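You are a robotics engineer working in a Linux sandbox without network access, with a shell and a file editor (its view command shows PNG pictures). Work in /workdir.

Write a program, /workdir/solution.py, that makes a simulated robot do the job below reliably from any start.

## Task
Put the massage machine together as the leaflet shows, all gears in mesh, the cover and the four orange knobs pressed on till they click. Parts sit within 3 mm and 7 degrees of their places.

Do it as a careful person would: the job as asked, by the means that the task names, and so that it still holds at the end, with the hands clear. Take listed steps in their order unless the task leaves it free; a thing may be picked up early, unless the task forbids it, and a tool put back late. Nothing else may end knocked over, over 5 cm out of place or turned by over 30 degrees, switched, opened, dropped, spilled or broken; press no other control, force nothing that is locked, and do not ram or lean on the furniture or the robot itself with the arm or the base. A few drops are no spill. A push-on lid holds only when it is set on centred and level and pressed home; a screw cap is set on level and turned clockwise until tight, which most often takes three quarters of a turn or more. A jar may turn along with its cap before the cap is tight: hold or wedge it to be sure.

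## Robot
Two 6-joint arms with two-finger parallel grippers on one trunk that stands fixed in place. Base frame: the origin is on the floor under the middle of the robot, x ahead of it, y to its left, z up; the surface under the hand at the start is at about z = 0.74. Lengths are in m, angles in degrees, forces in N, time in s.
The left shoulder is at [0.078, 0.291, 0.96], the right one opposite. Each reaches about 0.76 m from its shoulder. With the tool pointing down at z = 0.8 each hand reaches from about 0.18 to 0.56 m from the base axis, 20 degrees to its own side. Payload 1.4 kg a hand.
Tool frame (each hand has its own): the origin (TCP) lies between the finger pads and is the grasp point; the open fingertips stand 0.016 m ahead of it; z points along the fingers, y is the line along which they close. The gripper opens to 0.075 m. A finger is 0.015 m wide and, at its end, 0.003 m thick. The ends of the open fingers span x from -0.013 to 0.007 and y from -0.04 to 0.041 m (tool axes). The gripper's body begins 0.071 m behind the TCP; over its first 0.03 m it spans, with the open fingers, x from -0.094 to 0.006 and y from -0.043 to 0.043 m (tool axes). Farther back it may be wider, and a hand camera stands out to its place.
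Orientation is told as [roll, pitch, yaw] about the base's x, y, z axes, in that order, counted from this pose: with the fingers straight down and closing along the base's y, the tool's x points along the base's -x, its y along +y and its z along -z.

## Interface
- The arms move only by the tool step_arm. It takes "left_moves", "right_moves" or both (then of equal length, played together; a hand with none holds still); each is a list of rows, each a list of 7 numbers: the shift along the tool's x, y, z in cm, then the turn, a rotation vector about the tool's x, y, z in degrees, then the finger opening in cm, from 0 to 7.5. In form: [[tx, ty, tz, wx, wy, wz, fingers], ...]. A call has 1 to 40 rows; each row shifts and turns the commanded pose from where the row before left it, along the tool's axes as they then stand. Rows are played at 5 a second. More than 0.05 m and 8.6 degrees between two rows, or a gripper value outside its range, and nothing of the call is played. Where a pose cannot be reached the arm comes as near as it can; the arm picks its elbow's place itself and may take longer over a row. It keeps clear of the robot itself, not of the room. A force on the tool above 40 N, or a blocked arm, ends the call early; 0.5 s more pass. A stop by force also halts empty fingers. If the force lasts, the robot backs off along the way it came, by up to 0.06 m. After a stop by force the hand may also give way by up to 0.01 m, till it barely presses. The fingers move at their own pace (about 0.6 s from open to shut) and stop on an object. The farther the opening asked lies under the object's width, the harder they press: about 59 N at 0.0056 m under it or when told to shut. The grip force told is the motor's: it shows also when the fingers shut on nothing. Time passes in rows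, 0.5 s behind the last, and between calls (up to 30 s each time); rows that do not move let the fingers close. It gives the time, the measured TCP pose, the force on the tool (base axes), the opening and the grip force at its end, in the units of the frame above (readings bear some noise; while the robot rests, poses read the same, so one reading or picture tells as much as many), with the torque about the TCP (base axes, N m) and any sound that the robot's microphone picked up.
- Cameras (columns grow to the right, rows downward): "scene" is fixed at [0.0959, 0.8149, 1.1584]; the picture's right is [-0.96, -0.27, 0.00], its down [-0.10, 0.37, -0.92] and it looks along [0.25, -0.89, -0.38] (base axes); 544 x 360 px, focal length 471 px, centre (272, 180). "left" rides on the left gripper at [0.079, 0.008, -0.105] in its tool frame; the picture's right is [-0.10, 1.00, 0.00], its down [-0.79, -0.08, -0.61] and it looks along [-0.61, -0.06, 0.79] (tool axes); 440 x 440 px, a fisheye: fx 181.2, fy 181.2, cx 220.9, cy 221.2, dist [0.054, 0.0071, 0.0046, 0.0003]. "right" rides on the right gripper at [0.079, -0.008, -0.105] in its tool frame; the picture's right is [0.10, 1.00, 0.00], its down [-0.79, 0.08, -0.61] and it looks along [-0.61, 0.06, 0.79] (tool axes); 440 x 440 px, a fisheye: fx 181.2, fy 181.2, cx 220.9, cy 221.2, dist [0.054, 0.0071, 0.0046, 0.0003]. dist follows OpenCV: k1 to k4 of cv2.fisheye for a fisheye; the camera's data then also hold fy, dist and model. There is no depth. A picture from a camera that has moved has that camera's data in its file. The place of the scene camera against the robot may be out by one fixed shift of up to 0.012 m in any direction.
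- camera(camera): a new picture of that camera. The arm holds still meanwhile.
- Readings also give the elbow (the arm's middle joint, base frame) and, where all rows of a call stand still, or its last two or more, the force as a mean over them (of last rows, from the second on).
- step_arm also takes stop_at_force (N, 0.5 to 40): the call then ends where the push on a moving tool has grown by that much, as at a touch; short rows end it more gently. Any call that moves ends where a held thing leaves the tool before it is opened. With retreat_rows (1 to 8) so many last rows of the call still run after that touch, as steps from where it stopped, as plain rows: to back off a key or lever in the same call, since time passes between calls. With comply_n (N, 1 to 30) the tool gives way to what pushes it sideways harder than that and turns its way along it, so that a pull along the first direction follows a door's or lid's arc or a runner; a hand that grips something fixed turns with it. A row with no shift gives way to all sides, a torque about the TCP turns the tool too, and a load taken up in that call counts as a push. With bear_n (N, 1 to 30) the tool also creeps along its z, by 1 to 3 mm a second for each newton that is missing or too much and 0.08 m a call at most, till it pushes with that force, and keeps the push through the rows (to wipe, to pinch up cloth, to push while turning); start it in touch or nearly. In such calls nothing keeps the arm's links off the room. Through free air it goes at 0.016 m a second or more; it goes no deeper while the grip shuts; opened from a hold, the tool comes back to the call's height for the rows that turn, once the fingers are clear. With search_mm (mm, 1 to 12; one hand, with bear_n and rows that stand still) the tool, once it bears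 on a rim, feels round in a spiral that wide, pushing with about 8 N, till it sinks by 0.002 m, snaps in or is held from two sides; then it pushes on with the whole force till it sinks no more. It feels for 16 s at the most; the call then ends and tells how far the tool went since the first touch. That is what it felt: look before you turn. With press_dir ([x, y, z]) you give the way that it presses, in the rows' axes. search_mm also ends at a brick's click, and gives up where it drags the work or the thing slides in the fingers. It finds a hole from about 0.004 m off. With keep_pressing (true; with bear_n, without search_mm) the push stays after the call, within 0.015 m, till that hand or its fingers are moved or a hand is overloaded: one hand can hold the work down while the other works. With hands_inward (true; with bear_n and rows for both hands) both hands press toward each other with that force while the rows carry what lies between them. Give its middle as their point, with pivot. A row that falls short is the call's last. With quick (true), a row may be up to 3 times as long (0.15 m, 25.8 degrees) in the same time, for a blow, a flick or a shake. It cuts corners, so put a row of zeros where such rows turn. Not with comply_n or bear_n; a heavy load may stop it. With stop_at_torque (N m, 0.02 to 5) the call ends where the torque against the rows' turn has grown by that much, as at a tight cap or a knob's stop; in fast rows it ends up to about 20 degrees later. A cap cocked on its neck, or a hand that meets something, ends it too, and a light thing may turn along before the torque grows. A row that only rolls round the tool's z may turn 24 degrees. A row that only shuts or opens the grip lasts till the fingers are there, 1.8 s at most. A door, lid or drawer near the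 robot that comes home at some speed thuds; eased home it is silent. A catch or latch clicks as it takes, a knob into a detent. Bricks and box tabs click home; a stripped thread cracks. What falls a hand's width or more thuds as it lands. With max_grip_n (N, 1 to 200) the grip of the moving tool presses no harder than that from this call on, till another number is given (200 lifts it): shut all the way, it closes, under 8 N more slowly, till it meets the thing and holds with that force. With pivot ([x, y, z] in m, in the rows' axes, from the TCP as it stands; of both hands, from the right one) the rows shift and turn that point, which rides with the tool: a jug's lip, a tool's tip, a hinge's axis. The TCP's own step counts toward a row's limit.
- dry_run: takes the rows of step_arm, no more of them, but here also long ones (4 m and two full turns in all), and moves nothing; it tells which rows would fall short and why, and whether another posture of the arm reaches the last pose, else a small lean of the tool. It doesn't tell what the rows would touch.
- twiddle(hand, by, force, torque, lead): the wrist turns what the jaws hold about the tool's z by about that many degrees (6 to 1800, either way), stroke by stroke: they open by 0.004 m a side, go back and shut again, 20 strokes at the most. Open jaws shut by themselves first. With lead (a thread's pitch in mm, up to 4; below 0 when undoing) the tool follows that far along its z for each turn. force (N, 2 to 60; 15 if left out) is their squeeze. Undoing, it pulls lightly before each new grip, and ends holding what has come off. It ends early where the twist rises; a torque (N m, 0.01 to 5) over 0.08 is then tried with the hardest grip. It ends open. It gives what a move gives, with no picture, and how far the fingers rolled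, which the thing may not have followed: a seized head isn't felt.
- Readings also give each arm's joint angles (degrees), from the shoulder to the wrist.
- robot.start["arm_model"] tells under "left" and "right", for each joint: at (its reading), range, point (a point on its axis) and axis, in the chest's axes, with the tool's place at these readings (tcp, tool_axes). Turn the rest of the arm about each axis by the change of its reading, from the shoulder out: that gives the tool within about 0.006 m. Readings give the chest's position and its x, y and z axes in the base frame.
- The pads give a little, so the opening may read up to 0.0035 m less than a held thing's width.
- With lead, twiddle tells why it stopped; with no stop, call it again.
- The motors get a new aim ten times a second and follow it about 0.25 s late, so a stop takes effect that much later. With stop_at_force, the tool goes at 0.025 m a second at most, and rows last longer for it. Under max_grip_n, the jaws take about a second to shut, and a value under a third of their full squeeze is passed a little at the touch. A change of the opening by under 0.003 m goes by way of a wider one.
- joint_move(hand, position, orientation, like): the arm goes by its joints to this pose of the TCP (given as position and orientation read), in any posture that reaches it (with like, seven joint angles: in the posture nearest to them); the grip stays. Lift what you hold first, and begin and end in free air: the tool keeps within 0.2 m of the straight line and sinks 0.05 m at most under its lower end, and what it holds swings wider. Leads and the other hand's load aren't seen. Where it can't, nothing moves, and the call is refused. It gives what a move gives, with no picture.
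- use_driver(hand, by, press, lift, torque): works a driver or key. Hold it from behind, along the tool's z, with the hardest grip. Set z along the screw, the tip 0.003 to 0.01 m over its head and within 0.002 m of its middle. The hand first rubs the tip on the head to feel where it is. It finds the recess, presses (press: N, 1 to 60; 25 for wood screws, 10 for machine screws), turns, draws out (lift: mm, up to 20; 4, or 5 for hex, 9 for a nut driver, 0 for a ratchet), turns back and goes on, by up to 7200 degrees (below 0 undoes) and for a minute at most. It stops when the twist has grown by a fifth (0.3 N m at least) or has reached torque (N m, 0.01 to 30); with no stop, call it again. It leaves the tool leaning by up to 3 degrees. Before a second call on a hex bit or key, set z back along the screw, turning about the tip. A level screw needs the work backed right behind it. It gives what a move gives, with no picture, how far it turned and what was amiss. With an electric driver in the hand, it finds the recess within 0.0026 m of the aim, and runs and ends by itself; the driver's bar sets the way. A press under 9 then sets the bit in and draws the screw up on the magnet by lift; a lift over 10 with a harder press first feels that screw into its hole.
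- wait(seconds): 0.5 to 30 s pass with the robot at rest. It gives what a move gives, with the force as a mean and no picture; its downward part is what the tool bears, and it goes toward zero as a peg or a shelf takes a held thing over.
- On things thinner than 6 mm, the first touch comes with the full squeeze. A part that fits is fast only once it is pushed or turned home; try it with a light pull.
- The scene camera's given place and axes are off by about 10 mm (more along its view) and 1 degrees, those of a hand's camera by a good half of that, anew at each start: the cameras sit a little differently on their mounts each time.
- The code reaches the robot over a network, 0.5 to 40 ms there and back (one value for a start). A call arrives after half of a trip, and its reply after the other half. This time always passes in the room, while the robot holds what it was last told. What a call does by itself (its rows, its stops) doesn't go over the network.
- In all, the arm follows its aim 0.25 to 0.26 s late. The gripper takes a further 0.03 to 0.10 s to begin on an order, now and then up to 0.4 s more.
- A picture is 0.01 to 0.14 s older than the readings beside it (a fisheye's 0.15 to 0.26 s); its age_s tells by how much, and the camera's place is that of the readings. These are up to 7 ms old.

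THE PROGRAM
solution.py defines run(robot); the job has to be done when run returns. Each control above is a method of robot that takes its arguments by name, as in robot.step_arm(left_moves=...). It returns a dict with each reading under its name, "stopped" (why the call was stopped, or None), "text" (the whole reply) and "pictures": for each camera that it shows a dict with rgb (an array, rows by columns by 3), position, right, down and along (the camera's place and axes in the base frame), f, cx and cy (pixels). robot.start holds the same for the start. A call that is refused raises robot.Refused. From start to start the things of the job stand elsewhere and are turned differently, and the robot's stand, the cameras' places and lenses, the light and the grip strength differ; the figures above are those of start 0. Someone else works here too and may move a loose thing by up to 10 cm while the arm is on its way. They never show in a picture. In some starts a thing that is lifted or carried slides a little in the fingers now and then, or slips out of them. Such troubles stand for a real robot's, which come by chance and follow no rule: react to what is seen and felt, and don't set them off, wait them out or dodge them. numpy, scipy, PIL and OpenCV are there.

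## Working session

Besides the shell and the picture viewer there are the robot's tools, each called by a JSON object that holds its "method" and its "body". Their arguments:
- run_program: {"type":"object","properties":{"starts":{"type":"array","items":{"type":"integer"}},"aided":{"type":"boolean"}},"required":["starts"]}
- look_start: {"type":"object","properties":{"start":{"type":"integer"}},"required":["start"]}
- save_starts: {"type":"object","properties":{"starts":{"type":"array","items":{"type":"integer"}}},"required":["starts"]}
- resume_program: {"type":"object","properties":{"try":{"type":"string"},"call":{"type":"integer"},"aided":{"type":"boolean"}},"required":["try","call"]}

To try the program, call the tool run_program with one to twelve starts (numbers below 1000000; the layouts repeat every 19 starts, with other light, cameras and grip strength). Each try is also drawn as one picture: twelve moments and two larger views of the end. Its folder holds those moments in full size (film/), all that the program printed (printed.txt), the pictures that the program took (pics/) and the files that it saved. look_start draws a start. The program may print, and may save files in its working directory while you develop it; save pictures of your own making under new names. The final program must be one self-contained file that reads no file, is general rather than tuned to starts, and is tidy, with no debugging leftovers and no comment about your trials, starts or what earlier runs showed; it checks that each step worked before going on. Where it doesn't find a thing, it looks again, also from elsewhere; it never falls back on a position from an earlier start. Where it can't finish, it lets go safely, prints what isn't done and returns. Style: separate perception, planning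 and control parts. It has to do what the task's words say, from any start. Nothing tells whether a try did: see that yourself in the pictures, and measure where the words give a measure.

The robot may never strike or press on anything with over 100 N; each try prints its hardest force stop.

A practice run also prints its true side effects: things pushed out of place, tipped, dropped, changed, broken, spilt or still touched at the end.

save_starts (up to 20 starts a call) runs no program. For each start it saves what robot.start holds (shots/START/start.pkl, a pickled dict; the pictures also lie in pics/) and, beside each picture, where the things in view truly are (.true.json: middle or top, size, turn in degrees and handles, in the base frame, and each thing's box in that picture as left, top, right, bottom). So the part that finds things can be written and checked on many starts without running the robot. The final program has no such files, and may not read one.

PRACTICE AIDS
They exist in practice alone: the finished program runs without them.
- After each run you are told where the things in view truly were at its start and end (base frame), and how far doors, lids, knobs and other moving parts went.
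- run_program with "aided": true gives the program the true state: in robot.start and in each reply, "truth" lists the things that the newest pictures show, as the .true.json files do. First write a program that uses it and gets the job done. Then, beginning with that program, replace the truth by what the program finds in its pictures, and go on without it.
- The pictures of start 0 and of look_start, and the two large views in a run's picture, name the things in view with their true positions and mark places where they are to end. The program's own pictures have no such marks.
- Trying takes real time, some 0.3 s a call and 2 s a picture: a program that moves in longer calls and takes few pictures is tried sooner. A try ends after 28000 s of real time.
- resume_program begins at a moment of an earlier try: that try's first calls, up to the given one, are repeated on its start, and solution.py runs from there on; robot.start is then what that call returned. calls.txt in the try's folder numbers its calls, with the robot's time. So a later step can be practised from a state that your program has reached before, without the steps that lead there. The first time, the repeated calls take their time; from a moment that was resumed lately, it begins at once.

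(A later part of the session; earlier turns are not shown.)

```bash
cd /workdir; cat src/25_solids.py src/30_shapes.py src/35_finding.py
```

```text
# ----------------------------------------------------------------------------
# Perception: solids made of upright prisms, and which of their edges show
# ----------------------------------------------------------------------------
def circle(radius, centre=(0, 0), count=32):
    return arc(centre, radius, 0, count, STEP)[0][:, :2]


def oblong(a, b, radius=0.0, pieces=(8, 8)):
    """Outline of a rectangle with half sides a and b and round corners."""
    outline = []
    for turn, (u, v) in enumerate(((a, b), (b, a), (a, b), (b, a))):
        side = np.linspace((u, radius - v), (u, v - radius), pieces[turn % 2], endpoint=False)
        if radius:
            angles = np.linspace(0, np.pi / 2, 4 if radius > 3 else 1, endpoint=False)
            side = np.vstack([side, (u - radius, v - radius) + radius * np.c_[np.cos(angles), np.sin(angles)]])
        outline.append(side @ rot_z(turn * np.pi / 2)[:2, :2].T)
    return np.vstack(outline)


def cog(teeth, root, tip, foot, crest):
    """Outline of a gear with a tooth on the x axis; foot and crest are the tooth's half widths."""
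    flank = np.linspace((np.sqrt(root ** 2 - foot ** 2), -foot), (tip, -crest), 3)
    tooth = np.vstack([flank, flank[::-1] * (1, -1)])
    return np.vstack([tooth @ rot_z(2 * np.pi * k / teeth)[:2, :2].T for k in range(teeth)])


class Prism:
    """`look` is how its outline looks against other things, `crease` how it looks against its own solid."""

    def __init__(self, outline, low, high, look=STEP, crease=STEP, sides=True):
        self.outline, self.low, self.high = outline, low, high
        self.look, self.crease, self.sides = look, crease, sides

    def at(self, z, outline=None):
        outline = self.outline if outline is None else outline
        return np.c_[outline, np.full(len(outline), z)]

    def edges(self, eye):
        """Points, tangents, whether each is turned to the eye, and whether it is part of the prism's outline."""
        ahead = np.roll(self.outline, -1, 0)
        middles, tangents = (self.outline + ahead) / 2, self.at(0, unit(ahead - self.outline))
        turned = facing((self.at(self.low, middles), tangents), eye)
        flips = np.sign(np.roll(turned, 1)) - np.sign(turned)
        always = np.ones(len(middles), bool)
        rows = [(self.at(self.high, middles), tangents, always, turned < 0.05),
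                (self.at(self.low, middles), tangents, turned > 0.08, always)]
        if self.sides:
            upright = np.outer(np.where(flips > 0, 1, -1), (0, 0, 1))
            steep = np.hypot(*eye[:2]) > 0.15 * eye[2]
            rows += [(self.at(self.low + u * (self.high - self.low)), upright, (flips != 0) & steep, always)
                     for u in (0.2, 0.4, 0.6, 0.8)]
        return join(rows)


class Solid:
    """A part's shape. Called with the eye's place, it gives the edges that show from there."""

    CELL = 0.25

    def __init__(self, *prisms, marks=()):
        self.prisms, self.marks = prisms, marks
        self.height = max(p.high for p in prisms)
        self.radius = max(np.linalg.norm(p.outline, axis=1).max() for p in prisms)
        self.half = int(self.radius / self.CELL) + 3
        self.relief = np.full((2 * self.half + 1,) * 2, -1.0, np.float32)
        for p in sorted(prisms, key=lambda p: p.high):
            corners = np.rint((p.outline / self.CELL + self.half) * 16).astype(np.int32)
            cv2.fillPoly(self.relief, [corners], float(p.high), shift=4)
        self.relief = cv2.erode(self.relief, np.ones((3, 3)))

    def _blocked(self, points, towards, steps):
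        path = points[:, None] + steps[:, None] * towards[:, None]
        cells = np.clip(np.rint(path[..., :2] / self.CELL).astype(int) + self.half, 0, 2 * self.half)
        return ((self.relief[cells[..., 1], cells[..., 0]] > path[..., 2]) & (path[..., 2] > 0)).any(1)

    def all_edges(self, eye):
        rows, steps = [], np.geomspace(0.8, 1.6 * self.height, 24)
        for prism in self.prisms:
            points, tangents, turned, outer = prism.edges(eye)
            view = unit(eye - points)
            outward = unit(np.cross(tangents, view) + 1e-9)
            free = outer & ~self._blocked(points + 0.6 * outward, -view, steps)
            kinds = np.where(free, prism.look, prism.crease)
            rows.append((points, tangents, kinds, turned & (kinds != NONE)))
        rows += [(*mark, np.ones(len(mark[0]), bool)) for mark in self.marks]
        points, tangents, kinds, shown = join(rows)
        shown[shown] = ~self._blocked(points[shown], unit(eye - points[shown]), steps)
        return points, tangents, kinds, shown

    def __call__(self, eye):
        *curve, shown = self.all_edges(eye)
        return only(curve, shown)

    def hulls(self):
        return [np.vstack([p.at(p.low), p.at(p.high)]) for p in self.prisms]


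class Ball(Solid):
    """A ball with a flat foot."""

    def __init__(self, radius, centre, look):
        levels = centre + radius * np.array([0.45, 0.75, 0.92, 1.0])
        super().__init__(*[Prism(circle(radius * u, count=16), 0, z) for u, z in zip((1, 0.89, 0.66, 0.39), levels)])
        self.centre, self.look = np.array([0, 0, centre]), look

    def all_edges(self, eye):
        distance = np.linalg.norm(eye - self.centre)
        view = unit(eye - self.centre)
        u = unit(np.cross((0.6, 0.8, 0), view))
        axes = np.array([u, np.cross(view, u), view])
        points, tangents, kinds = arc((0, 0), self.radius * np.sqrt(1 - (self.radius / distance) ** 2),
                                      self.radius ** 2 / distance, 60, self.look)
        points = points @ axes + self.centre
        return points, tangents @ axes, kinds, points[:, 2] > 0.3
# ----------------------------------------------------------------------------
# Perception: the shapes of the fingers and of the machine's parts
# ----------------------------------------------------------------------------
FINGER = np.array([(5.5, 0, 16), (5.5, 2.85, 16), (4.7, 7.1, -6.3), (6.4, 14.3, -29.3), (6.9, 23.2, -52.3),
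                   (6.9, 26, -62), (-20, 26, -62), (-60, 2.5, -62), (-51.8, 2.46, -35.3),
                   (-22.7, 0.33, -3.3), (-5.9, 0, 16)])
MOTOR_RING = (-15.1, 27.8)
POSTS = (-60.15, -15.05, 15.05, 60.15)


def nominal_mount(hand):
    along = unit(np.array([-0.61, -0.0612 * SIDE[hand], 0.79]))
    right = np.array([-0.1 * SIDE[hand], 0.995, 0])
    right = unit(right - along * (right @ along))
    return pose(np.c_[right, np.cross(along, right), along], (79, 8 * SIDE[hand], -105.2))


def gripper_outlines(opening):
    """Polygons in the tool's axes that cover the gripper in its own camera's picture."""
    outlines = [np.array([(7, -44, -60), (7, 44, -60), (-12, 50, -110), (-12, 34, -200),
                          (-12, -34, -200), (-12, -50, -110)], float)]
    for s in (1, -1):
        finger = (FINGER + (0, opening / 2, 0)) * (1, s, 1)
        outlines += [finger, np.vstack([finger[:6], (6.9, s * (opening / 2 + 1), -62)])]
    return outlines


def fingers_shape(opening):
    edges = (((5.5, 3.15, 14), (4.7, 7.1, -6.3), 7), ((4.7, 7.6, -8.3), (6.4, 14.3, -29.3), 8),
             ((6.4, 14.3, -29.3), (6.9, 23.2, -52.3), 10), ((5.5, 0.5, 16), (5.5, 1.1, 16), 3),
             ((-4.9, 0, 16), (3.5, 0, 16), 3), ((-22.7, 0.33, -3.3), (-6.9, 0, 15), 8),
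             ((-51.8, 2.46, -35.3), (-22.7, 0.33, -3.3), 10))
    points, tangents, kinds = join([line(a, b, n, LIGHT) for a, b, n in edges])
    points = points + (0, opening / 2, 0)
    both = join([(points, tangents, kinds), (points * (1, -1, 1), tangents * (-1, 1, -1), kinds)])
    return lambda eye: both


def seen_over_rim(points, eye):
    at_rim = points + (50 - points[:, 2:]) / (eye[2] - points[:, 2:]) * (eye - points)
    return (np.abs(at_rim[:, 0]) < 105) & (np.abs(at_rim[:, 1]) < 70)


def housing_shape():
    outer, inner = rounded(109.2, 74.45, 14.4, 50, COOL), rounded(106.7, 71.95, 11.9, 50, DARK)
    foot = rounded(107.6, 72.85, 14.4, 0.4, COOL, 6.5)
    fittings = [arc(MOTOR_RING, 17.95, 18.05, 36, RIDGE), line((-39.7, -27.8, 8.3), (-37.95, 11.9, 8.3), 12, VALLEY),
                line((39.6, -27.8, 8.3), (36, 17.9, 8.3), 14, VALLEY), line((34, 20.5, 8.3), (7.9, 29, 8.3), 10, VALLEY)]
    for s in (1, -1):
        fittings += [line((s * 27.9, -31.8, 18.2), (s * 27.9, -53.7, 18.2), 10, RIDGE),
                     line((s * 14, -29.8, 18.2), (s * 26, -29.8, 18.2), 6, RIDGE),
                     line((s * 14, -55.7, 18.2), (s * 26, -55.7, 18.2), 6, RIDGE)]
    fittings = join(fittings)

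    def shape(eye):
        return join([only(outer, facing(outer, eye) < -0.02), inner, only(foot, facing(foot, eye) > 0.05),
                     only(fittings, seen_over_rim(fittings[0], eye))])
    return shape


def moved_shape(shape, place):
    def moved(eye):
        points, tangents, kinds = shape(apply(inv(place), eye))
        return apply(place, points), tangents @ place[:3, :3].T, kinds
    return moved
# ----------------------------------------------------------------------------
# Perception: finding the loose parts and the leaflet
# ----------------------------------------------------------------------------
MAP_CELL = 2.0


class TopView:
    """A picture redrawn on a level grid of points, in logarithms of colour."""

    def __init__(self, picture, points):
        pixels, steepness = picture.pixels(points), picture.steepness(points)
        self.shown = (picture.shows(pixels) & (steepness > 0.4)).astype(np.float32)
        self.weight = cv2.blur(self.shown, (11, 11)) ** 2 * steepness ** 4
        self.colour = np.log(np.maximum(picture.sample(pixels), 0) + 8)
        self.grey = self.colour.mean(-1)

    def ring_mean(self, values, inner, outer, waves=0):
        """Mean of the values on a ring round each cell, or the size of a wave that runs round the ring."""
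        steps = np.arange(-np.ceil(outer / MAP_CELL), np.ceil(outer / MAP_CELL) + 1) * MAP_CELL
        offsets = steps + 1j * steps[:, None]
        ring = ((np.abs(offsets) >= inner) & (np.abs(offsets) <= outer)) * np.exp(1j * waves * np.angle(offsets))

        def total(image, kernel):
            return cv2.filter2D(image.astype(np.float32), -1, kernel, borderType=cv2.BORDER_CONSTANT)

        covered = np.maximum(total(self.shown, np.abs(ring)), 0.6 * np.abs(ring).sum())
        mean = total(values * self.shown, ring.real) / covered
        return np.hypot(mean, total(values * self.shown, ring.imag) / covered) if waves else mean


def by_colour(red, blue, width, inner, outer, gain=1):
    def spot(view):
        tint = view.colour[..., ::2] - view.colour[..., 1:2]
        alike = np.exp(-0.5 * ((tint - (red, blue)) ** 2).sum(-1) / width ** 2)
        return gain * (view.ring_mean(alike, 0, inner) - view.ring_mean(alike, outer, outer + 6))
    return spot


def by_darkness(view):
    blurred = cv2.GaussianBlur(view.grey, (0, 0), 1)
    darker = np.clip((cv2.dilate(blurred * view.shown, np.ones((41, 41))) - view.grey - 0.35) / 0.4, 0, 1)
    tint = np.abs(view.colour[..., 0] - view.colour[..., 2])
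    return view.ring_mean(darker * (tint < 0.35), 12, 40) - view.ring_mean(darker, 48, 54)


def by_teeth(view):
    fine = np.clip(view.grey - cv2.GaussianBlur(view.grey, (0, 0), 2), -0.12, 0.12)
    return 65 * view.ring_mean(fine, 27, 32, 24)


class Kind:
    """A sort of part. It looks the same after a turn by `period`; `spot` marks it in a top view at `level`.

    Its turn is sought in `turns` steps over `span`, and then in `copies` steps over the whole period.
    """

    def __init__(self, name, count, solid, period, level, spot, turns, span=None, copies=1):
        self.name, self.count, self.solid, self.period = name, count, solid, period * DEG
        self.level, self.spot = level, spot
        self.turns = np.arange(turns) * (span or period) * DEG / turns
        self.copies = np.arange(copies) * self.period / copies
        self.passes = WIDE if turns > 6 else NARROW

    def fit(self, picture, place, spread, turn_known=False):
        """Fits the shape near a place in the base frame. Its apparent size says little about its distance."""
        prior, doubt = inv(picture.pose) @ place, covariance(spread)
        ray = np.r_[0.04 * (inv(prior)[:3, 3] - (0, 0, self.level)), 0, 0, 0]
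        loose = doubt + np.outer(ray, ray)
        if turn_known:
            fit = fit_edges(picture, prior, self.solid, loose, NARROW)
        else:
            fit = best_fit(picture, [prior @ pose(rot_z(a)) for a in self.turns], self.solid, loose, self.passes)
            fit = best_fit(picture, [fit.seen @ pose(rot_z(a)) for a in self.copies], self.solid, loose, NARROW[1:])
            prior = prior @ pose(rot_z(yaw_of(inv(prior) @ fit.seen)))
            fit = fit_edges(picture, fit.seen, self.solid, loose, NARROW[1:], prior)
        fit.place = picture.pose @ prior @ nudge(doubt @ np.linalg.solve(loose, change(prior, fit.seen)))
        return fit


BATTERY = Kind("battery", 1, Solid(Prism(oblong(25.6, 10.6, 0, (10, 22)), 0.3, 33.6, COOL)),
               180, 20, by_colour(-0.44, 0.5, 0.2, 28, 44, 2), 12)
MOTOR = Kind("motor", 1, Solid(Prism(circle(16, count=48), 0, 18.5),
                               Prism(cog(10, 10, 14.4, 2.1, 0.95), 19, 29, WARM, sides=False),
                               Prism(circle(7, count=24), 29, 39.7, WARM)),
             36, 27, by_colour(0.3, -1.1, 0.33, 8, 24), 3)
IDLER = Kind("idler", 2, Solid(Prism(cog(12, 12.6, 17, 2.1, 1.3), 0, 8, RED, sides=False),
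                               Prism(circle(8.1, count=24), 8, 20, RED)),
             30, 10, by_colour(0.95, -0.13, 0.28, 11, 24), 3)
DRIVE = Kind("drive gear", 2, Solid(Prism(cog(24, 27.7, 32, 2.1, 1.4), 0, 8, LIGHT, LIGHT, sides=False),
                                    Prism(circle(11.1), 8, 32), Prism(oblong(6.1, 6.1, 0, (5, 5)), 32, 42)),
             90, 8, by_teeth, 3, span=15, copies=6)
COVER = Kind("cover", 1, Solid(Prism(oblong(110, 75, 14.3, (24, 36)), 6.3, 9.6),
                               Prism(oblong(10.5, 49.6, 1.6, (24, 6)), 9.6, 24.3),
                               marks=[arc((s * 60.15, 0), 12.3, 9.6, 28, STEP) for s in (1, -1)]),
             180, 9, None, 1)
DISC = Kind("disc", 2, Solid(Prism(circle(43.1, count=80), 0, 6, DARK), Prism(circle(11.25), 6, 21.7, DARK),
                             *[Prism(circle(4, (s * 29, 0), 12), 6, 15, STEP, LIGHT) for s in (1, -1)]),
            180, 6, by_darkness, 1, copies=18)
KNOB = Kind("knob", 4, Ball(14.3, 12.5, RED), 360, 13, by_colour(0.5, -0.52, 0.17, 10, 22), 1)
KINDS = (BATTERY, MOTOR, IDLER, DRIVE, COVER, DISC, KNOB)
ON_TABLE = (8, 8, 1.5, 0.008, 0.008, 0.3)


def upright(place):
    return flat(place[0, 3], place[1, 3], yaw_of(place))


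def find_parts(pictures, kind, low, high, count):
    """Places of parts of this kind on the table between two corners, the surest first."""
    if kind is COVER:
        for picture in pictures[::-1]:
            for guess in box_places(picture, TABLE + kind.level, 4):
                fit = fit_edges(picture, inv(picture.pose) @ flat(*guess), kind.solid, ON_TABLE, WIDEST)
                if fit.share(least=200) > 0.6:
                    return [upright(picture.pose @ fit.seen)]
        return []
    axes = [np.arange(a - kind.solid.radius - 15, b + kind.solid.radius + 15, MAP_CELL) for a, b in zip(low, high)]
    points = np.stack(np.meshgrid(*axes, TABLE + kind.level), -1)[:, :, 0]
    views = [TopView(picture, points) for picture in pictures]
    marks = sum(view.weight * np.maximum(kind.spot(view), 0) for view in views)
    marks = cv2.GaussianBlur(marks / (sum(view.weight for view in views) + 0.1), (0, 0), 1)
    inside = ((points[..., :2] > low) & (points[..., :2] < high)).all(-1)
    peaks = np.argwhere((marks == cv2.dilate(marks, np.ones((13, 13)))) & (marks > 0.2) & inside)
    found = []
    for r, c in sorted(peaks, key=lambda cell: -marks[tuple(cell)])[:count + 3]:
        nearest = np.argsort([-view.weight[r, c] for view in views])[:2]
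        fits = [kind.fit(pictures[i], flat(*points[r, c, :2]), ON_TABLE) for i in nearest]
        fit = max(fits, key=lambda f: f.share(least=40))
        sureness = fit.share(least=40) * np.sqrt(marks[r, c])
        if sureness > 0.3 and fit.share(least=40) > 0.35:
            found.append((sureness, upright(fit.place)))
    return [place for _, place in sorted(found, key=lambda f: -f[0])[:count]]


def box_places(picture, z, count):
    """Places at which the picture shows a rectangle of the housing's size at this height."""
    cell, found = 4.0, []
    grid = np.stack(np.meshgrid(*[np.arange(-130, 131) * cell] * 2), -1)
    for yaw in np.radians(np.arange(-90, 90, 6)):
        points = np.concatenate([grid @ rot_z(yaw)[:2, :2].T + (420, -60), np.full(grid.shape[:2] + (1,), z)], -1)
        pixels = picture.pixels(points)
        shown = cv2.erode(picture.shows(pixels).astype(np.uint8), np.ones((3, 3)))
        image = np.log(np.maximum(picture.sample(pixels), 0) + 15)
        dx, dy = (np.linalg.norm(cv2.Sobel(image, cv2.CV_32F, *d), axis=-1) for d in ((1, 0), (0, 1)))
        ends = cv2.dilate(cv2.blur(np.clip(dx - 2 * dy, 0, 0.6) * shown, (1, 29)), np.ones((1, 7)))
        sides = cv2.dilate(cv2.blur(np.clip(dy - 2 * dx, 0, 0.6) * shown, (47, 1)), np.ones((7, 1)))
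        score = sum(np.sqrt(np.abs(np.roll(ends, s * 27, 1))) + np.sqrt(np.abs(np.roll(sides, s * 18, 0)))
                    for s in (1, -1))
        for r, c in np.argwhere((score == cv2.dilate(score, np.ones((15, 15)))) & (score > 0.8)):
            found.append((score[r, c], *points[r, c, :2], yaw))
    places = []
    for _, x, y, yaw in sorted(found, reverse=True):
        if len(places) < count and all(np.hypot(x - a, y - b) > 20 or abs(wrap(yaw - c, np.pi)) > 0.15
                                       for a, b, c in places):
            places.append((x, y, yaw))
    return places


def leaflet_points(foot, across, up):
    """Points on the leaflet's sloping face."""
    across, up = np.broadcast_arrays(across, up)
    return apply(foot, np.stack([up * np.cos(60 * DEG), across, up * np.sin(60 * DEG)], -1))


def find_leaflet(pictures):
    """Pose of the middle of the leaflet's foot: there its print looks the same from all sides."""
    across = np.arange(-440, 441, 5.0)

    def agreement(x, yaw):
        points = leaflet_points(flat(x, 0, yaw), across, np.arange(15, 240, 5.0)[:, None])
        prints, shown = [], []
        for picture in pictures:
            pixels = picture.pixels(points)
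            grey = np.log(np.maximum(picture.sample(pixels), 0).mean(-1) + 15)
            shown.append(picture.shows(pixels))
            detail = cv2.GaussianBlur(grey, (0, 0), 1) - cv2.GaussianBlur(grey, (0, 0), 4)
            prints.append(np.clip(detail, -0.15, 0.15) * shown[-1])
        shared = (np.sum(prints, 0) ** 2 - np.sum(np.square(prints), 0)) / np.maximum(np.sum(shown, 0), 3) ** 2
        windows = np.convolve(np.sqrt(np.maximum(shared.mean(0), 0)), np.ones(81), "same")
        return windows.max(), x, yaw, across[windows.argmax()]

    best = max(agreement(x, yaw) for x in np.arange(480, 800, 20) for yaw in (-8 * DEG, 0, 8 * DEG))
    for step in (10, 5):
        best = max(agreement(best[1] + i * step, best[2] + j * step * 0.4 * DEG) for i in (-1, 0, 1) for j in (-1, 0, 1))
    return flat(best[1], 0, best[2]) @ shift(y=best[3] + 10)
```

```bash
cd /workdir; cat src/40_calibration.py src/45_scene.py
```

```text
# ----------------------------------------------------------------------------
# Perception: where the hands truly are, learnt from pictures of the housing
# ----------------------------------------------------------------------------
SLACK = np.radians([0.145, 0.055, 0.03, 0.047, 0.056, 0.05])  # half the play in each joint's gear


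class Calibration:
    """Kalman filter over both arms' reading errors and the housing's place on the table."""

    OFFSET, BASE, MOUNT, SAG, PLAY, DRIFT = (slice(6 * i, 6 * i + 6) for i in range(6))
    ARM_MEAN = np.r_[np.radians([0, 0.6, -0.4, 0, 0, 0]), 0, 0, -2.6, 0, -1.05 * DEG, 0, 0.55, [0] * 5,
                     np.radians([0, 0.042, 0.05, 0.475, 2.2, 0]), -SLACK, [0] * 6]
    ARM_SPREAD = np.r_[np.radians([1, 0.5, 0.5, 2.7, 2.3, 2.7]), 12, 4, 2, np.radians([0.35, 0.3, 0.2]),
                       0.3, 0.3, 0.5, [0.3 * DEG] * 3, np.radians([1e-4, 0.015, 0.05, 0.15, 0.3, 1e-4]),
                       [0.03 * DEG] * 6, [0.7] * 3, [0.09 * DEG] * 3]
    ARM = {"left": slice(0, 36), "right": slice(36, 72)}
    HOUSING = slice(72, 75)

    def __init__(self):
        self.state = np.r_[self.ARM_MEAN, self.ARM_MEAN, 400, 0, 0]
        self.doubt = np.diag(np.r_[self.ARM_SPREAD, self.ARM_SPREAD, 1, 1, 1] ** 2)
        self.mounts = {hand: nominal_mount(hand) for hand in SIDE}

    @property
    def housing(self):
        return flat(*self.state[self.HOUSING])

    def set_housing(self, place, spread=(50, 50, 0.3)):
        self.state[self.HOUSING] = place[0, 3], place[1, 3], yaw_of(place)
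        self.doubt[self.HOUSING, :] = self.doubt[:, self.HOUSING] = 0
        self.loosen_housing(spread)

    def loosen_housing(self, spread):
        self.doubt[self.HOUSING, self.HOUSING] += np.diag(np.square(spread))

    def travelled(self, hand, distance):
        """What a picture told about the small unexplained error fades as the arm moves on."""
        keep = np.exp(-(distance + 5) / 80)
        drift = np.arange(72)[self.ARM[hand]][self.DRIFT]
        self.state[drift] *= keep
        self.doubt[drift, :] *= keep
        self.doubt[:, drift] *= keep
        self.doubt[drift, drift] += (1 - keep ** 2) * self.ARM_SPREAD[self.DRIFT] ** 2

    def tool(self, hand, q, play=0.0, state=None):
        """True tool pose for read joint angles; `play` tells on which side each joint's slack lies."""
        x = (self.state if state is None else state)[self.ARM[hand]]
        bent = q + x[self.OFFSET] + x[self.SAG] * gravity_torques(links(hand, q)) + x[self.PLAY] * play
        shoulder = shift(60, 300 * SIDE[hand], 900)
        flange = shoulder @ nudge(x[self.BASE]) @ inv(shoulder) @ forward(hand, bent)
        return flange @ nudge(x[self.DRIFT] - (0, 0, 2.9, 0, 0, 0))

    def mount(self, hand, state=None):
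        x = (self.state if state is None else state)[self.ARM[hand]]
        return nudge(x[self.MOUNT]) @ self.mounts[hand]

    def camera(self, hand, q, play, state=None):
        return self.tool(hand, q, play, state) @ self.mount(hand, state)

    def joints(self, hand, tool, rounds=4):
        """Readings at which the tool truly has this pose, or None."""
        offset = self.state[self.ARM[hand]][self.OFFSET]
        aim = tool
        for _ in range(rounds):
            q = inverse(hand, aim)
            if q is None:
                return None
            q = q - offset
            aim = aim @ inv(self.tool(hand, q)) @ tool
        return q

    def _view(self, hand, q, play, state):
        """The housing's pose in the camera's axes, and its derivative by the state."""
        def seen(x):
            return inv(self.camera(hand, q, play, x)) @ flat(*x[self.HOUSING])

        here, jacobian = seen(state), np.zeros((6, 75))
        for i in np.r_[self.ARM[hand], self.HOUSING]:
            jacobian[:, i] = change(here, seen(state + 1e-5 * (np.arange(75) == i))) / 1e-5
        return here, jacobian

    def expect(self, hand, q, play):
        seen, jacobian = self._view(hand, q, play, self.state)
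        return seen, jacobian @ self.doubt @ jacobian.T

    def learn(self, hand, q, play, fit):
        state = self.state
        for _ in range(5):
            seen, jacobian = self._view(hand, q, play, state)
            doubt = np.linalg.solve(np.eye(75) + self.doubt @ jacobian.T @ fit.info @ jacobian, self.doubt)
            miss = change(seen, fit.seen) + jacobian @ (state - self.state)
            before, state = state, self.state + doubt @ jacobian.T @ (fit.pull + fit.info @ miss)
            if np.abs(jacobian @ (state - before) * (1, 1, 1, 200, 200, 200)).max() < 3:
                break
        self.state, self.doubt = state, (doubt + doubt.T) / 2


def find_mount(picture, hand, opening):
    """The camera's place on the gripper, from the outline of the fingers."""
    prior = inv(nominal_mount(hand))
    along = nominal_mount(hand)[:3, 2]
    guesses = [prior @ pose(at=along * d + aside) for d in (-12, -6, 0, 6, 12)
               for aside in ((0, 0, 0), (0, 5, 0), (0, -5, 0), (4, 0, 3), (-4, 0, -3))]
    fit = best_fit(picture, guesses, fingers_shape(opening), [6] * 3 + [0.006] * 3, prior=prior)
    return inv(fit.seen), fit.score
# ----------------------------------------------------------------------------
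# Perception: what is known of the scene, and what a picture adds to it
# ----------------------------------------------------------------------------
HOUSING_SHAPE = housing_shape()
HOUSING_BOX = Prism(oblong(110, 75, 14.5, (2, 2)), 0, 50)
TABLE_LOW, TABLE_HIGH = np.array([140, -560]), np.array([790, 560])


class Part:
    """`place` is in the base frame while the part is loose, the tool's while held, the housing's once mounted."""

    def __init__(self, kind, place):
        self.kind, self.place = kind, place

    def hulls(self, frame=np.eye(4)):
        return [apply(frame @ self.place, hull) for hull in self.kind.solid.hulls()]


class Scene:
    def __init__(self):
        self.calibration = Calibration()
        self.machine_found = False
        self.leaflet = None
        self.loose, self.mounted = [], []
        self.footing = []  # spots known to be on the table

    @property
    def housing(self):
        return self.calibration.housing

    @property
    def cover(self):
        return next((part for part in self.mounted if part.kind is COVER), None)

    def machine_shape(self):
        return moved_shape(COVER.solid, self.cover.place) if self.cover else HOUSING_SHAPE

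    def mounted_hulls(self, but=None):
        """Hulls of the mounted parts that can hide the machine's own edges."""
        outside = (DRIVE, DISC, KNOB) if self.cover else KINDS
        hulls = [hull for part in self.mounted if part.kind in outside and part is not but
                 for hull in part.hulls(self.housing)]
        return [hull for hull in hulls if not self.cover or hull[:, 2].max() > TABLE + 55]

    def track_machine(self, picture, arm):
        """Fits the machine near where it is expected, and learns from it where the hand truly is."""
        seen, doubt = self.calibration.expect(arm.hand, arm.q, arm.play)
        if not self.machine_found or picture.steepness(self.housing[:3, 3]) < 0.45:
            return False
        fit = fit_edges(picture.without(self.mounted_hulls()), seen, self.machine_shape(), 4 * doubt, WIDEST)
        if fit.share(least=130) < 0.55:
            return False
        miss = change(seen, fit.seen)
        if miss @ np.linalg.solve(doubt + np.linalg.pinv(fit.info), miss) > 30:
            self.calibration.loosen_housing((5, 5, 0.03))
        self.calibration.learn(arm.hand, arm.q, arm.play, fit)
        return True

    def search_machine(self, picture, arm):
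        """Seeks the machine all over the picture."""
        guesses = [flat(x, y, yaw + turn) for x, y, yaw in box_places(picture, TABLE + 51, 10) for turn in (0, np.pi)]
        if self.mounted:
            guesses = [g for g in guesses if np.cos(yaw_of(g) - yaw_of(self.housing)) > 0]
        spread = (30, 30, 3, 0.01, 0.01, 0.1) if self.mounted else (30, 30, 30, 0.1, 0.1, 0.1)
        fits = [fit_edges(picture, inv(picture.pose) @ g, self.machine_shape(), spread, WIDEST) for g in guesses]
        fits = [f for f in fits if f.share(least=200) > 0.5 and (self.mounted or f.share(RIDGE, VALLEY) > 0.35)]
        if not fits:
            return False
        fit = max(fits, key=lambda f: f.share(least=200) + f.share(RIDGE, VALLEY))
        self.calibration.set_housing(picture.pose @ fit.seen)
        self.calibration.learn(arm.hand, arm.q, arm.play, fit)
        self.machine_found = True
        return True

    def table_only(self, picture):
        """The picture without the machine and the leaflet."""
        box = apply(self.housing, np.vstack([HOUSING_BOX.at(0), HOUSING_BOX.at(54)]))
        face = leaflet_points(self.leaflet, np.linspace(-215, 215, 12), np.linspace(3, 310, 8)[:, None])
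        return picture.without([box, face.reshape(-1, 3)] + self.mounted_hulls())

    def missing(self, kind):
        return kind.count - sum(part.kind is kind for part in self.mounted + self.loose)

    def take_stock(self, pictures, kinds):
        """Finds the loose parts of these kinds anew."""
        pictures = [self.table_only(picture) for picture in pictures]
        for kind in kinds:
            self.loose = [part for part in self.loose if part.kind is not kind]
            if self.missing(kind):
                places = find_parts(pictures, kind, TABLE_LOW, TABLE_HIGH, self.missing(kind))
                self.loose += [Part(kind, place) for place in places]
                self.footing += [place[:2, 3] for place in places]

    def see_loose(self, picture, part, turn_known):
        """Fits a loose part where it is expected. Returns whether it is there."""
        spread = (4, 4, 0.5, 0.006, 0.006, 0.05) if turn_known else ON_TABLE
        fit = part.kind.fit(self.table_only(picture), part.place, spread, turn_known)
        if fit.share(least=40) > 0.45:
            part.place = upright(fit.place)
        return fit.share(least=40) > 0.45

    def seek_loose(self, picture, part):
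        """Seeks a part that is no longer in its place round about it."""
        at = part.place[:2, 3]
        others = [other.place[:2, 3] for other in self.loose if other is not part]
        for place in find_parts([self.table_only(picture)], part.kind, at - 130, at + 130, part.kind.count):
            if all(np.linalg.norm(place[:2, 3] - other) > 25 for other in others):
                part.place = place
                return True
        return False

    def see_gripped(self, picture, arm):
        """Finds how a part that has not been lifted yet lies in the shut fingers."""
        part = arm.load
        part.place[1, 3] -= apply(part.place, (0, 0, part.kind.level))[1]
        fit = part.kind.fit(picture, arm.tool @ part.place, (2, 2, 0.3, 0.01, 0.01, 0.1), True)
        if fit.share(least=25) > 0.35:
            part.place = inv(arm.tool) @ fit.place
        return fit.share(least=25) > 0.35

    def see_held(self, picture, arm):
        """Follows a part that may have slid down or tipped in the fingers. Returns whether it was seen."""
        part = arm.load
        doubt = doubt_at(inv(part.place), (0.4, 0.3, 0.2, 0.004, 0.02, 0.01)) + covariance((0, 0, 3, 0, 0, 0))
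        fits = [part.kind.fit(picture, shift(z=-slid) @ arm.tool @ part.place, doubt, True) for slid in (0, 5, 10)]
        fit = max(fits, key=lambda f: f.share(least=25) + 0.05 * (f is fits[0]))
        if fit.share(least=25) > 0.35:
            part.place = inv(arm.tool) @ fit.place
        return fit.share(least=25) > 0.35

    def see_in_seat(self, picture, kind, goal):
        """Place in the housing of a part that stands at or straight over its goal, or None."""
        spread = (0.6, 0.6, 3, 0.01, 0.01, 0.08)
        fits = [kind.fit(picture, self.housing @ shift(z=z) @ goal, spread, True) for z in (0, 5, 10)]
        fit = max(fits, key=lambda f: f.share(least=25))
        return inv(self.housing) @ fit.place if fit.share(least=25) > 0.3 else None
```

```bash
cd /workdir; cat src/50_planning.py src/60_control.py
```

```text
# ----------------------------------------------------------------------------
# Planning: where each part belongs, how to hold it and which way to go
# ----------------------------------------------------------------------------
class Grip:
    """A way to hold a kind of part.

    `width` lies between the fingers, `tip` is the fingertips' height over the part's foot,
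    and `yaws` are the hand's turns against the part.
    """

    def __init__(self, width, tip, yaws=range(0, 360, 15)):
        self.width, self.tip, self.yaws = width, tip, np.radians(yaws)
        self.wide, self.ajar = min(width + 20, 75), width + 7

    def tool(self, yaw, lean):
        """The tool's pose in the part's axes."""
        return tool_pose((0, 0, self.tip + 5.5 * abs(np.sin(lean))), yaw, lean) @ shift(z=-16)


GRIPS = {BATTERY: [Grip(22, 17, (0, 180)), Grip(52, 17, (90, 270))], MOTOR: [Grip(14, 31)], IDLER: [Grip(16, 10)],
         DRIVE: [Grip(22, 13)], COVER: [Grip(21, 12, (90, 270))], KNOB: [Grip(28.6, 5.5)],
         DISC: [Grip(22.5, 8.5, [a + b for a in (0, 180) for b in range(-45, 46, 15)])]}
DEPTH = {BATTERY: 11.5, MOTOR: 11.5, IDLER: 12, DRIVE: 12, COVER: 7, DISC: 10, KNOB: 9}  # from first touch to home
TEETH = {MOTOR: 10, IDLER: 12, DRIVE: 24}
LEANS = np.radians([0, 10, 20, 30, 40, 50, -12, -24])


class Seat:
    """A part's place in the housing as the leaflet shows it; `mate` is the seat that it meshes with or sits on."""

    def __init__(self, kind, x, y, z, yaw=0.0, mate=None):
        self.kind, self.drawn, self.mate = kind, flat(x, y, yaw * DEG, z), mate
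        self.part = None

    def goal(self):
        """The place, adapted to how the mate truly sits."""
        if self.mate is None or self.mate.part is None:
            return self.drawn
        mate, yaw = self.mate.part.place, yaw_of(self.drawn)
        if self.kind is KNOB:
            return mate @ inv(self.mate.drawn) @ self.drawn
        if self.kind is DISC:
            return self.drawn @ pose(rot_z(wrap(yaw_of(mate) - yaw, DRIVE.period)))
        own, other = TEETH[self.kind], TEETH[self.mate.kind]
        way = np.arctan2(*(self.drawn - self.mate.drawn)[1::-1, 3])
        meshed = way + np.pi + (np.pi - other * (yaw_of(mate) - way)) / own
        return self.drawn @ pose(rot_z(wrap(meshed - yaw, 2 * np.pi / own)))


def alike(kind, place):
    """The place in all turns in which a part looks the same."""
    step = 15 * DEG if kind is KNOB else kind.period
    return [place @ pose(rot_z(k * step)) for k in range(round(2 * np.pi / step))]


def leaflet_steps():
    """The seats in the leaflet's order; those of one step may be filled in any order."""
    motor = Seat(MOTOR, *MOTOR_RING, 6.6, 18)
    idler = Seat(IDLER, POSTS[1], 0, 27.2, 15, motor)
    idlers = [idler, Seat(IDLER, POSTS[2], 0, 27.2, 0, idler)]
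    drives = [Seat(DRIVE, POSTS[0], 0, 27.2, 0, idlers[0]), Seat(DRIVE, POSTS[3], 0, 27.2, 7.5, idlers[1])]
    discs = [Seat(DISC, POSTS[0], 0, 58.7, 0, drives[0]), Seat(DISC, POSTS[3], 0, 58.7, 97.5, drives[1])]
    knobs = [Seat(KNOB, *apply(disc.drawn, (x, 0, 6)), mate=disc) for disc in discs for x in (-29, 29)]
    return [[Seat(BATTERY, 0, -42.75, 6.6)], [motor], idlers[:1], idlers[1:], drives, [Seat(COVER, 0, 0, 43.7)],
            discs, knobs]


def hand_points(opening):
    """Points on the gripper, its camera and the wrist, in the tool's axes."""
    edges = np.linspace(FINGER, np.roll(FINGER, -1, 0), 8, endpoint=False).reshape(-1, 3)
    thick = np.interp(edges[:, 2], (-62, -52, -29, -6, 16), (26, 23, 14.3, 7.1, 2.9))
    finger = np.vstack([edges * (1, 0, 1), np.c_[edges[:, 0], thick * np.clip(1 + edges[:, 0] / 80, 0, 1), edges[:, 2]]])
    points = [(finger + (0, opening / 2, 0)) * (1, s, 1) for s in (1, -1)]
    points += [Prism(oblong(50, 45, 0, (6, 6)) - (44, 0), 0, 0).at(z) for z in (-66, -100)]
    points += [Prism(oblong(25, 85, 0, (8, 3)) - (40, 0), 0, 0).at(z) for z in (-105, -135)]
    points += [Prism(circle(45, (-44, 0), 12), 0, 0).at(z) for z in (-135, -170, -210)]
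    points += [Prism(circle(22, (87, 0), 8), 0, 0).at(z) for z in (-96, -132)]
    return np.vstack(points + [np.linspace((0, 0, -115), (70, 0, -105), 6)])


class Relief:
    """Heights of all that a hand must keep clear of, grown by several margins."""

    CELL, CORNER = 2.0, np.array([40, -720])
    MARGINS, COSTS = (2, 4, 8, 16), (np.inf, 3, 1, 0.3)

    def __init__(self, scene, but=None):
        heights = np.zeros((720, 450), np.float32)
        inner = oblong(106, 71, 11, (2, 2))[::-1]
        wall = np.vstack([HOUSING_BOX.outline, HOUSING_BOX.outline[:1], inner, inner[:1]])
        tops = [Prism(wall, 0, 0).at(50)] + [Prism(circle(6, (x, 0), 8), 0, 0).at(39) for x in POSTS]
        tops = [apply(scene.housing, top) for top in tops]
        for parts, frame in ((scene.loose, np.eye(4)), (scene.mounted, scene.housing)):
            tops += [apply(frame @ part.place, prism.at(prism.high))
                     for part in parts if part is not but for prism in part.kind.solid.prisms]
        for up in np.arange(0, 310, 5):
            strip = leaflet_points(scene.leaflet, np.array([-220, 220]), up + 5) - scene.leaflet[:3, 0] * 6
            tops.append(np.vstack([strip, strip[::-1] + scene.leaflet[:3, 0] * 60]))
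        for top in sorted(tops, key=lambda top: top[0, 2]):
            corners = np.rint((top[:, :2] - self.CORNER) / self.CELL * 16).astype(np.int32)
            cv2.fillPoly(heights, [corners], float(top[0, 2] - TABLE), shift=4)
        heights[:, :int((100 - self.CORNER[0]) / self.CELL)] = 400
        self.grown = []
        for margin in self.MARGINS:
            size = 2 * int(margin / self.CELL) + 1
            grown = cv2.dilate(heights, cv2.getStructuringElement(cv2.MORPH_ELLIPSE, (size, size)))
            self.grown.append(grown + np.where(grown > 0, margin / 2, 1))

    def crowding(self, points):
        cells = np.clip(np.rint((points[:, :2] - self.CORNER) / self.CELL).astype(int), 0, (449, 719))
        return next((cost for cost, grown in zip(self.COSTS, self.grown)
                     if (points[:, 2] - TABLE < grown[cells[:, 1], cells[:, 0]]).any()), 0)


class Plan:
    """A hand's way of taking a part to a seat, or first to one of some `stops` on the table."""

    def __init__(self, cost, part, hand, grip, yaw, lean):
        self.cost, self.part, self.hand, self.grip, self.lean = cost, part, hand, grip, lean
        self.heading = yaw_of(part.place) + yaw
        self.seat = self.stops = None

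    def grasp(self):
        """The tool's pose for the part's latest place, with the heading kept as far as the grip allows."""
        yaw = self.heading - yaw_of(self.part.place)
        nearest = min(self.grip.yaws, key=lambda allowed: abs(wrap(allowed - yaw)))
        return self.part.place @ self.grip.tool(nearest, self.lean)


class Planner:
    def __init__(self, scene):
        self.scene, self.calibration = scene, scene.calibration

    def room(self, hand, tool):
        return joint_room(self.calibration.joints(hand, tool, 3))

    def pose_cost(self, hand, tool, points, relief, rise=35):
        """How awkward it is to come down to this pose."""
        cost = relief.crowding(apply(tool, points))
        if cost == np.inf:
            return cost
        room = self.room(hand, tool)
        if room > 3 * DEG:
            room = min(room, self.room(hand, shift(z=rise) @ tool))
        return cost + max(0, 3 - room / (7 * DEG)) if room > 3 * DEG else np.inf

    def plans(self, part, goals, lean_cost):
        """All ways of carrying a part to one of these goals in the base frame, the best first."""
        relief, plans = Relief(self.scene, part), []
        unturned = flat(*goals[0][:2, 3], 0, goals[0][2, 3])
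        for grip, hand, lean in itertools.product(GRIPS[part.kind], SIDE, LEANS):
            wide, ajar = hand_points(grip.wide), hand_points(grip.ajar)

            @functools.cache
            def put_cost(step):
                return self.pose_cost(hand, unturned @ grip.tool(step * 5 * DEG, lean), ajar, relief)

            for yaw in grip.yaws:
                cost = self.pose_cost(hand, part.place @ grip.tool(yaw, lean), wide, relief)
                if cost < np.inf:
                    cost += min(put_cost(round(wrap(yaw_of(goal) + yaw) / (5 * DEG))) for goal in goals)
                    plans.append(Plan(cost + lean_cost * lean ** 2 + (lean < 0), part, hand, grip, yaw, lean))
        return sorted((plan for plan in plans if plan.cost < np.inf), key=lambda plan: plan.cost)

    def to_seat(self, part, seat):
        plans = self.plans(part, alike(part.kind, self.scene.housing @ seat.goal()), 10)
        for plan in plans:
            plan.seat = seat
        return plans

    def free_spots(self, part):
        """Places on the table, amid those where parts have stood, with room round them."""
        relief = Relief(self.scene, part)
        hull = cv2.convexHull(np.float32(self.scene.footing))
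        ring = np.vstack([circle(r, count=40) for r in np.linspace(0, part.kind.solid.radius + 14, 6)])
        spots = []
        for x, y in itertools.product(range(200, 620, 15), range(-300, 400, 15)):
            inside = cv2.pointPolygonTest(hull, (x, y), True) > -5
            if inside and relief.crowding(np.c_[ring + (x, y), np.full(len(ring), TABLE + 2)]) <= 1:
                spots.append(np.array([x, y]))
        return spots

    def via_table(self, part, seat):
        """Ways of first setting the part down where a hand can take it better."""
        ends = part.place[:3, 3], (self.scene.housing @ seat.drawn)[:3, 3]
        shoulders = [min(map(shoulder_of, SIDE), key=lambda s: np.linalg.norm(s - end))[:2] for end in ends]

        def stretch(spot):
            return max(abs(np.linalg.norm(spot - shoulder) - 420) for shoulder in shoulders)

        options, tried, place = [], [], part.place
        for spot in sorted(self.free_spots(part), key=stretch):
            if len(tried) == 6 or any(np.linalg.norm(spot - other) < 45 for other in tried):
                continue
            tried.append(spot)
            for turn in np.arange(0, part.kind.period, 45 * DEG)[:1 if part.kind is KNOB else 4]:
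                part.place = stop = flat(*spot, yaw_of(self.scene.housing @ seat.drawn) + turn)
                onward = self.to_seat(part, seat)
                part.place = place
                for plan in self.plans(part, alike(part.kind, stop), 1.5)[:5] if onward else []:
                    plan.cost, plan.seat, plan.stops = plan.cost + onward[0].cost + 2, seat, alike(part.kind, stop)
                    options.append(plan)
        return options

    def ranked(self, part, seat):
        plans = self.to_seat(part, seat)
        if not plans or plans[0].cost > 4:
            plans += self.via_table(part, seat)
        return sorted(plans, key=lambda plan: plan.cost)

    def best_turn(self, hand, grip, held, goals):
        """Of goals in the base frame that look alike, the index of the one best reached with a part held so."""
        relief, points = Relief(self.scene), hand_points(grip.ajar)
        costs = []
        for goal in goals:
            tool = goal @ inv(held)
            cost = self.pose_cost(hand, tool, points, relief)
            costs.append(cost + (0.3 * self.calibration.joints(hand, tool)[5] ** 2 if cost < np.inf else 0))
        return int(np.argmin(costs)) if min(costs) < np.inf else None

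    def outline(self, plan):
        """The main poses of a plan, the low ones a little too low and too near the robot."""
        grasp, held = plan.grasp(), inv(plan.grasp()) @ plan.part.place
        goals = plan.stops or alike(plan.part.kind, self.scene.housing @ plan.seat.goal())
        put = goals[self.best_turn(plan.hand, plan.grip, held, goals) or 0] @ inv(held)
        poses = []
        for low in (grasp, put):
            high = self.within_reach(plan.hand, shift(z=60) @ low)
            poses += [high, shift(-7, 0, -8) @ low, high]
        return poses

    def release_opening(self, arm, grip):
        relief = Relief(self.scene)
        openings = np.linspace(grip.wide, grip.ajar, 4)
        return min(openings, key=lambda width: max(1, relief.crowding(apply(arm.tool, hand_points(width)))))

    def within_reach(self, hand, tool, radius=700):
        """The pose, drawn toward the shoulder as far as is needed."""
        away = (tool[:3, 3] - shoulder_of(hand)) * (1, 1, 0)
        distance = np.linalg.norm(away)
        for new in np.arange(min(distance, radius), 100, -5):
            drawn = pose(at=away * (new / distance - 1)) @ tool
            if self.room(hand, drawn) > 3 * DEG:
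                return drawn
        return tool

    def route(self, arm, target):
        """Poses to pass on the way to a target: up, across and down."""
        points = hand_points(max(arm.opening, arm.asked_opening))
        if arm.load:
            points = np.vstack([points] + arm.load.hulls())
        relief, start, best = Relief(self.scene), arm.tool, (np.inf, None)
        for height, radius in itertools.product((45, 75, 105, 140, 190), (700, 440, 360)):
            ends = [shift(z=max(0, TABLE + height - apply(tool, points)[:, 2].min())) @ tool for tool in (start, target)]
            way = [self.within_reach(arm.hand, end, r) for end, r in zip(np.repeat(ends, 2, 0), (700, radius, radius, 700))]
            stations = [self.calibration.joints(arm.hand, tool) for tool in way]
            if min(joint_room(q) for q in stations) < 0:
                continue
            passed = np.vstack([np.linspace(a, b, 3 + int(np.abs(b - a).max() / (2.5 * DEG)))
                                for a, b in zip(stations, stations[1:])])
            crowding = relief.crowding(np.vstack([apply(self.calibration.tool(arm.hand, q), points) for q in passed]))
            if best[1] is None or crowding < best[0]:
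                best = (crowding, way)
            if crowding == 0:
                break
        return (best[1] or []) + [target]
# ----------------------------------------------------------------------------
# Control: moving the soft arms to true poses
# ----------------------------------------------------------------------------
LAGS = np.radians([[0.22, 1.1, 0.4, 0.55, 0.45, 0.38],  # how far each joint stops short, turning back ...
                   [0.22, 0.75, 0.35, 0.55, 0.45, 0.38]])  # ... and turning on
CREEP_LAGS = np.radians([0, 1.0, 0.55, -0.55, 0, 0])  # the same while the hand sinks slowly
KICKED = (0, 3, 4, 5)  # the joints that answer well to a short kick
KICK_DEAD = np.radians([0.45, 0, 0, 0.3, 0.55, 0.25])  # a kick moves a joint only beyond this ...
KICK_GAIN = np.array([0.37, 1, 1, 0.42, 0.5, 0.45])  # ... and then by this share
KICK_SCATTER = 0.08 * DEG


class Trouble(Exception):
    """A step did not go as planned."""


class Slipped(Trouble):
    """A held thing has left the fingers."""


class Arm:
    def __init__(self, rig, hand):
        self.rig, self.hand, self.calibration = rig, hand, rig.calibration
        self.aim = self.reading()
        self.q, self.play = inverse(hand, self.aim), np.zeros(6)
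        self.asked_opening, self.load, self.lags = 75.0, None, LAGS.copy()
        first = Picture(rig.reply["pictures"][hand])
        self.calibration.mounts[hand] = find_mount(first, hand, self.opening)[0]
        first.hide([apply(inv(self.calibration.mount(hand)), o) for o in gripper_outlines(self.opening)])
        self.gains, self.told_mounts = first.table_gains(), []

    def _value(self, name):
        return self.rig.reply[f"{self.hand}_{name}"]

    def reading(self):
        turn = Rotation.from_euler("xyz", self._value("orientation"), degrees=True).as_matrix()
        return pose(turn @ DOWN, np.array(self._value("position")) * 1000)

    @property
    def opening(self):
        return self._value("grip_width") * 1000

    @property
    def tool(self):
        return self.calibration.tool(self.hand, self.q, self.play)

    @property
    def aimed(self):
        return inverse(self.hand, self.aim)

    def update(self, reading):
        q = inverse(self.hand, reading)
        if q is None:
            return
        way = np.linalg.norm(change(forward(self.hand, self.q), reading) * (1, 1, 1, 150, 150, 150))
        if way > 0.6:
            self.calibration.travelled(self.hand, way)
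            self.play = np.clip(self.play + (q - self.q) / SLACK, -1, 1)
        self.q = q

    def picture(self):
        picture = Picture(self.rig.call("camera", camera=self.hand)["pictures"][self.hand], self.gains)
        self.told_mounts.append(change(nominal_mount(self.hand), inv(self.reading()) @ picture.told))
        self.update(picture.told @ inv(nominal_mount(self.hand) @ nudge(np.mean(self.told_mounts, 0))))
        picture.pose = self.calibration.camera(self.hand, self.q, self.play)
        picture.hide([apply(inv(self.calibration.mount(self.hand)), o) for o in gripper_outlines(self.opening)])
        return picture

    def joints(self, tool):
        q = self.calibration.joints(self.hand, tool)
        if joint_room(q) < 0:
            raise Trouble(f"the {self.hand} hand cannot reach there")
        return q

    def rows(self, path):
        tools = [self.aim] + [forward(self.hand, q) for q in path]
        steps = [change(a, b) for a, b in zip(tools, tools[1:])]
        return [[*(s[:3] / 10).tolist(), *np.degrees(s[3:]).tolist(), self.asked_opening / 10] for s in steps]

    def step(self, path, **options):
        """Plays joint poses, one a row, and gives the reply."""
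        reply = self.rig.call("step_arm", **{f"{self.hand}_moves": self.rows(path)}, **options)
        self.aim = forward(self.hand, path[-1])
        if reply["stopped"] or "out of reach" in reply["text"] or "bear_n" in options:
            self.anchor()
        if "left the tool" in (reply["stopped"] or ""):
            raise Slipped(f"a part slipped out of the {self.hand} hand")
        return reply

    def run(self, path, **options):
        for first in range(0, len(path), 40):
            reply = self.step(path[first:first + 40], **options)
            if reply["stopped"] or "out of reach" in reply["text"]:
                raise Trouble(f"the {self.hand} hand was stopped: {reply['stopped'] or 'out of reach'}")

    def anchor(self):
        """Sets the command to where the arm stands."""
        self.aim = self.reading()
        self.rig.call("joint_move", hand=self.hand, position=self._value("position"),
                      orientation=self._value("orientation"), like=self._value("joint angles"))

    def spaced(self, stations, step):
        """Rows along straight lines in joint space, easing in and out."""
        stations = [self.aimed] + list(stations)
        dense = np.vstack([np.linspace(a, b, 8, endpoint=False) for a, b in zip(stations, stations[1:])]
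                          + [stations[-1]])
        tools = [forward(self.hand, q) for q in dense]
        moves = np.array([change(a, b) for a, b in zip(tools, tools[1:])])
        rows = np.r_[0, np.cumsum(np.maximum(np.linalg.norm(moves[:, :3], axis=1) / step,
                                             np.linalg.norm(moves[:, 3:], axis=1) / (7.5 * DEG)) + 1e-9)]
        count = int(np.ceil(rows[-1])) + (rows[-1] > 1)
        pace = np.ones(count)
        pace[[0, -1]] = 0.5
        marks = np.cumsum(pace) / pace.sum() * rows[-1]
        return list(np.stack([np.interp(marks, rows, column) for column in dense.T], 1))

    def move(self, *tools, step=40.0):
        """Goes through these poses, aiming beyond each by the joints' lag, and learns that lag anew."""
        stations, last, play, joints = [], self.q, self.play, np.arange(6)
        for tool in tools:
            q = self.joints(tool)
            play = np.clip(play + (q + SLACK * play - last) / (0.5 * SLACK), -1, 1)
            leg, last = q + SLACK * play - last, q + SLACK * play
            stations.append(last + np.tanh(leg / (0.2 * DEG)) * self.lags[(leg > 0) * 1, joints])
        path, before = self.spaced(stations, step), self.q
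        self.run(path + path[-1:])
        swung = ((self.q - before) * np.sign(leg) > 0.6 * DEG) & (np.abs(leg) > 0.2 * DEG)
        self.lags[(leg[swung] > 0) * 1, joints[swung]] = ((self.aimed - self.q) * np.sign(leg))[swung]

    def straight(self, tool, step=20.0):
        start = self.tool
        count = 1 + int(np.linalg.norm(change(start, tool)[:3]) / 15)
        self.move(*[between(start, tool, (k + 1) / count) for k in range(count)], step=step)

    def trim(self, tool, tolerance, rounds=3):
        """Kicks the joints that help most, till the fingertips or the load's foot lie within the tolerance."""
        level = pose(at=(tool @ (self.load.place if self.load else shift(z=16)))[:3, 3])

        def miss(q):
            return change(level, self.calibration.tool(self.hand, q, self.play) @ inv(tool) @ level) * (1, 1, 0, 20, 20, 30)

        for _ in range(rounds):
            error = miss(self.q)
            slope = np.array([miss(self.q + 1e-4 * axis) - error for axis in np.eye(6)]).T / 1e-4
            best, wanted = error @ error, np.zeros(6)
            for count in (1, 2, 3):
                for joints in itertools.combinations(KICKED, count):
                    used = np.isin(range(6), joints)
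                    turns = -np.linalg.lstsq(slope * used, error, rcond=None)[0] * used
                    cost = np.sum((error + slope @ turns) ** 2) + np.sum((slope * used * (KICK_SCATTER + 0.2 * np.abs(turns))) ** 2)
                    if cost < best:
                        best, wanted = cost, turns
            if error @ error < tolerance ** 2 or not wanted.any():
                return
            way = np.sign(wanted)
            wanted = np.clip(wanted + SLACK * (way - self.play) * np.abs(way), -1.2 * DEG, 1.2 * DEG)
            rest = np.where(way == 0, self.aimed, self.q + wanted)
            kick = np.where(way == 0, rest, self.q + wanted / KICK_GAIN + way * KICK_DEAD)
            self.run([kick, rest, np.where(np.arange(6) == 3, wanted + self.aimed, rest)])

    def grip(self, opening, **options):
        self.asked_opening = float(np.clip(opening, 0, 75))
        self.run([self.aimed] * 2, **options)

    def bear(self, force, rows=8, shifts=()):
        """Presses straight down with a force, meanwhile shifting the tool's pose in the base frame."""
        start = self.calibration.tool(self.hand, self.q)
        down = change(forward(self.hand, self.q), forward(self.hand, self.joints(shift(z=-5) @ start)))[:3]
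        path = [self.joints(move @ start) + CREEP_LAGS for move in shifts] or [self.q + CREEP_LAGS]
        self.step(path + path[-1:] * (rows - len(path)), bear_n=force, press_dir=unit(down).tolist())

    def can_pass(self, tools):
        """Asks the robot whether the arm gets through these poses without meeting itself."""
        stations = [self.aimed] + [self.calibration.joints(self.hand, tool) for tool in tools]
        if min(joint_room(q) for q in stations) < 0:
            return False
        path = [q for a, b in zip(stations, stations[1:]) for q in np.linspace(a, b, 4)[1:]]
        reply = self.rig.call("dry_run", **{f"{self.hand}_moves": self.rows(path)})
        return "would fall short" not in reply["text"]


class Rig:
    """The robot with its latest readings."""

    def __init__(self, robot, calibration):
        self.robot, self.reply, self.calibration = robot, robot.start, calibration
        self.clicks = 0
        self.arms = {hand: Arm(self, hand) for hand in SIDE}

    def call(self, name, **arguments):
        try:
            reply = getattr(self.robot, name)(**arguments)
        except self.robot.Refused as refusal:
            raise Trouble(f"{name} was refused: {refusal}") from refusal
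        self.clicks += any(sound in str(reply.get("heard")) for sound in ("snap", "click"))
        if "left_position" in reply:
            self.reply = reply
            for arm in self.arms.values():
                arm.update(arm.reading())
        return reply
```

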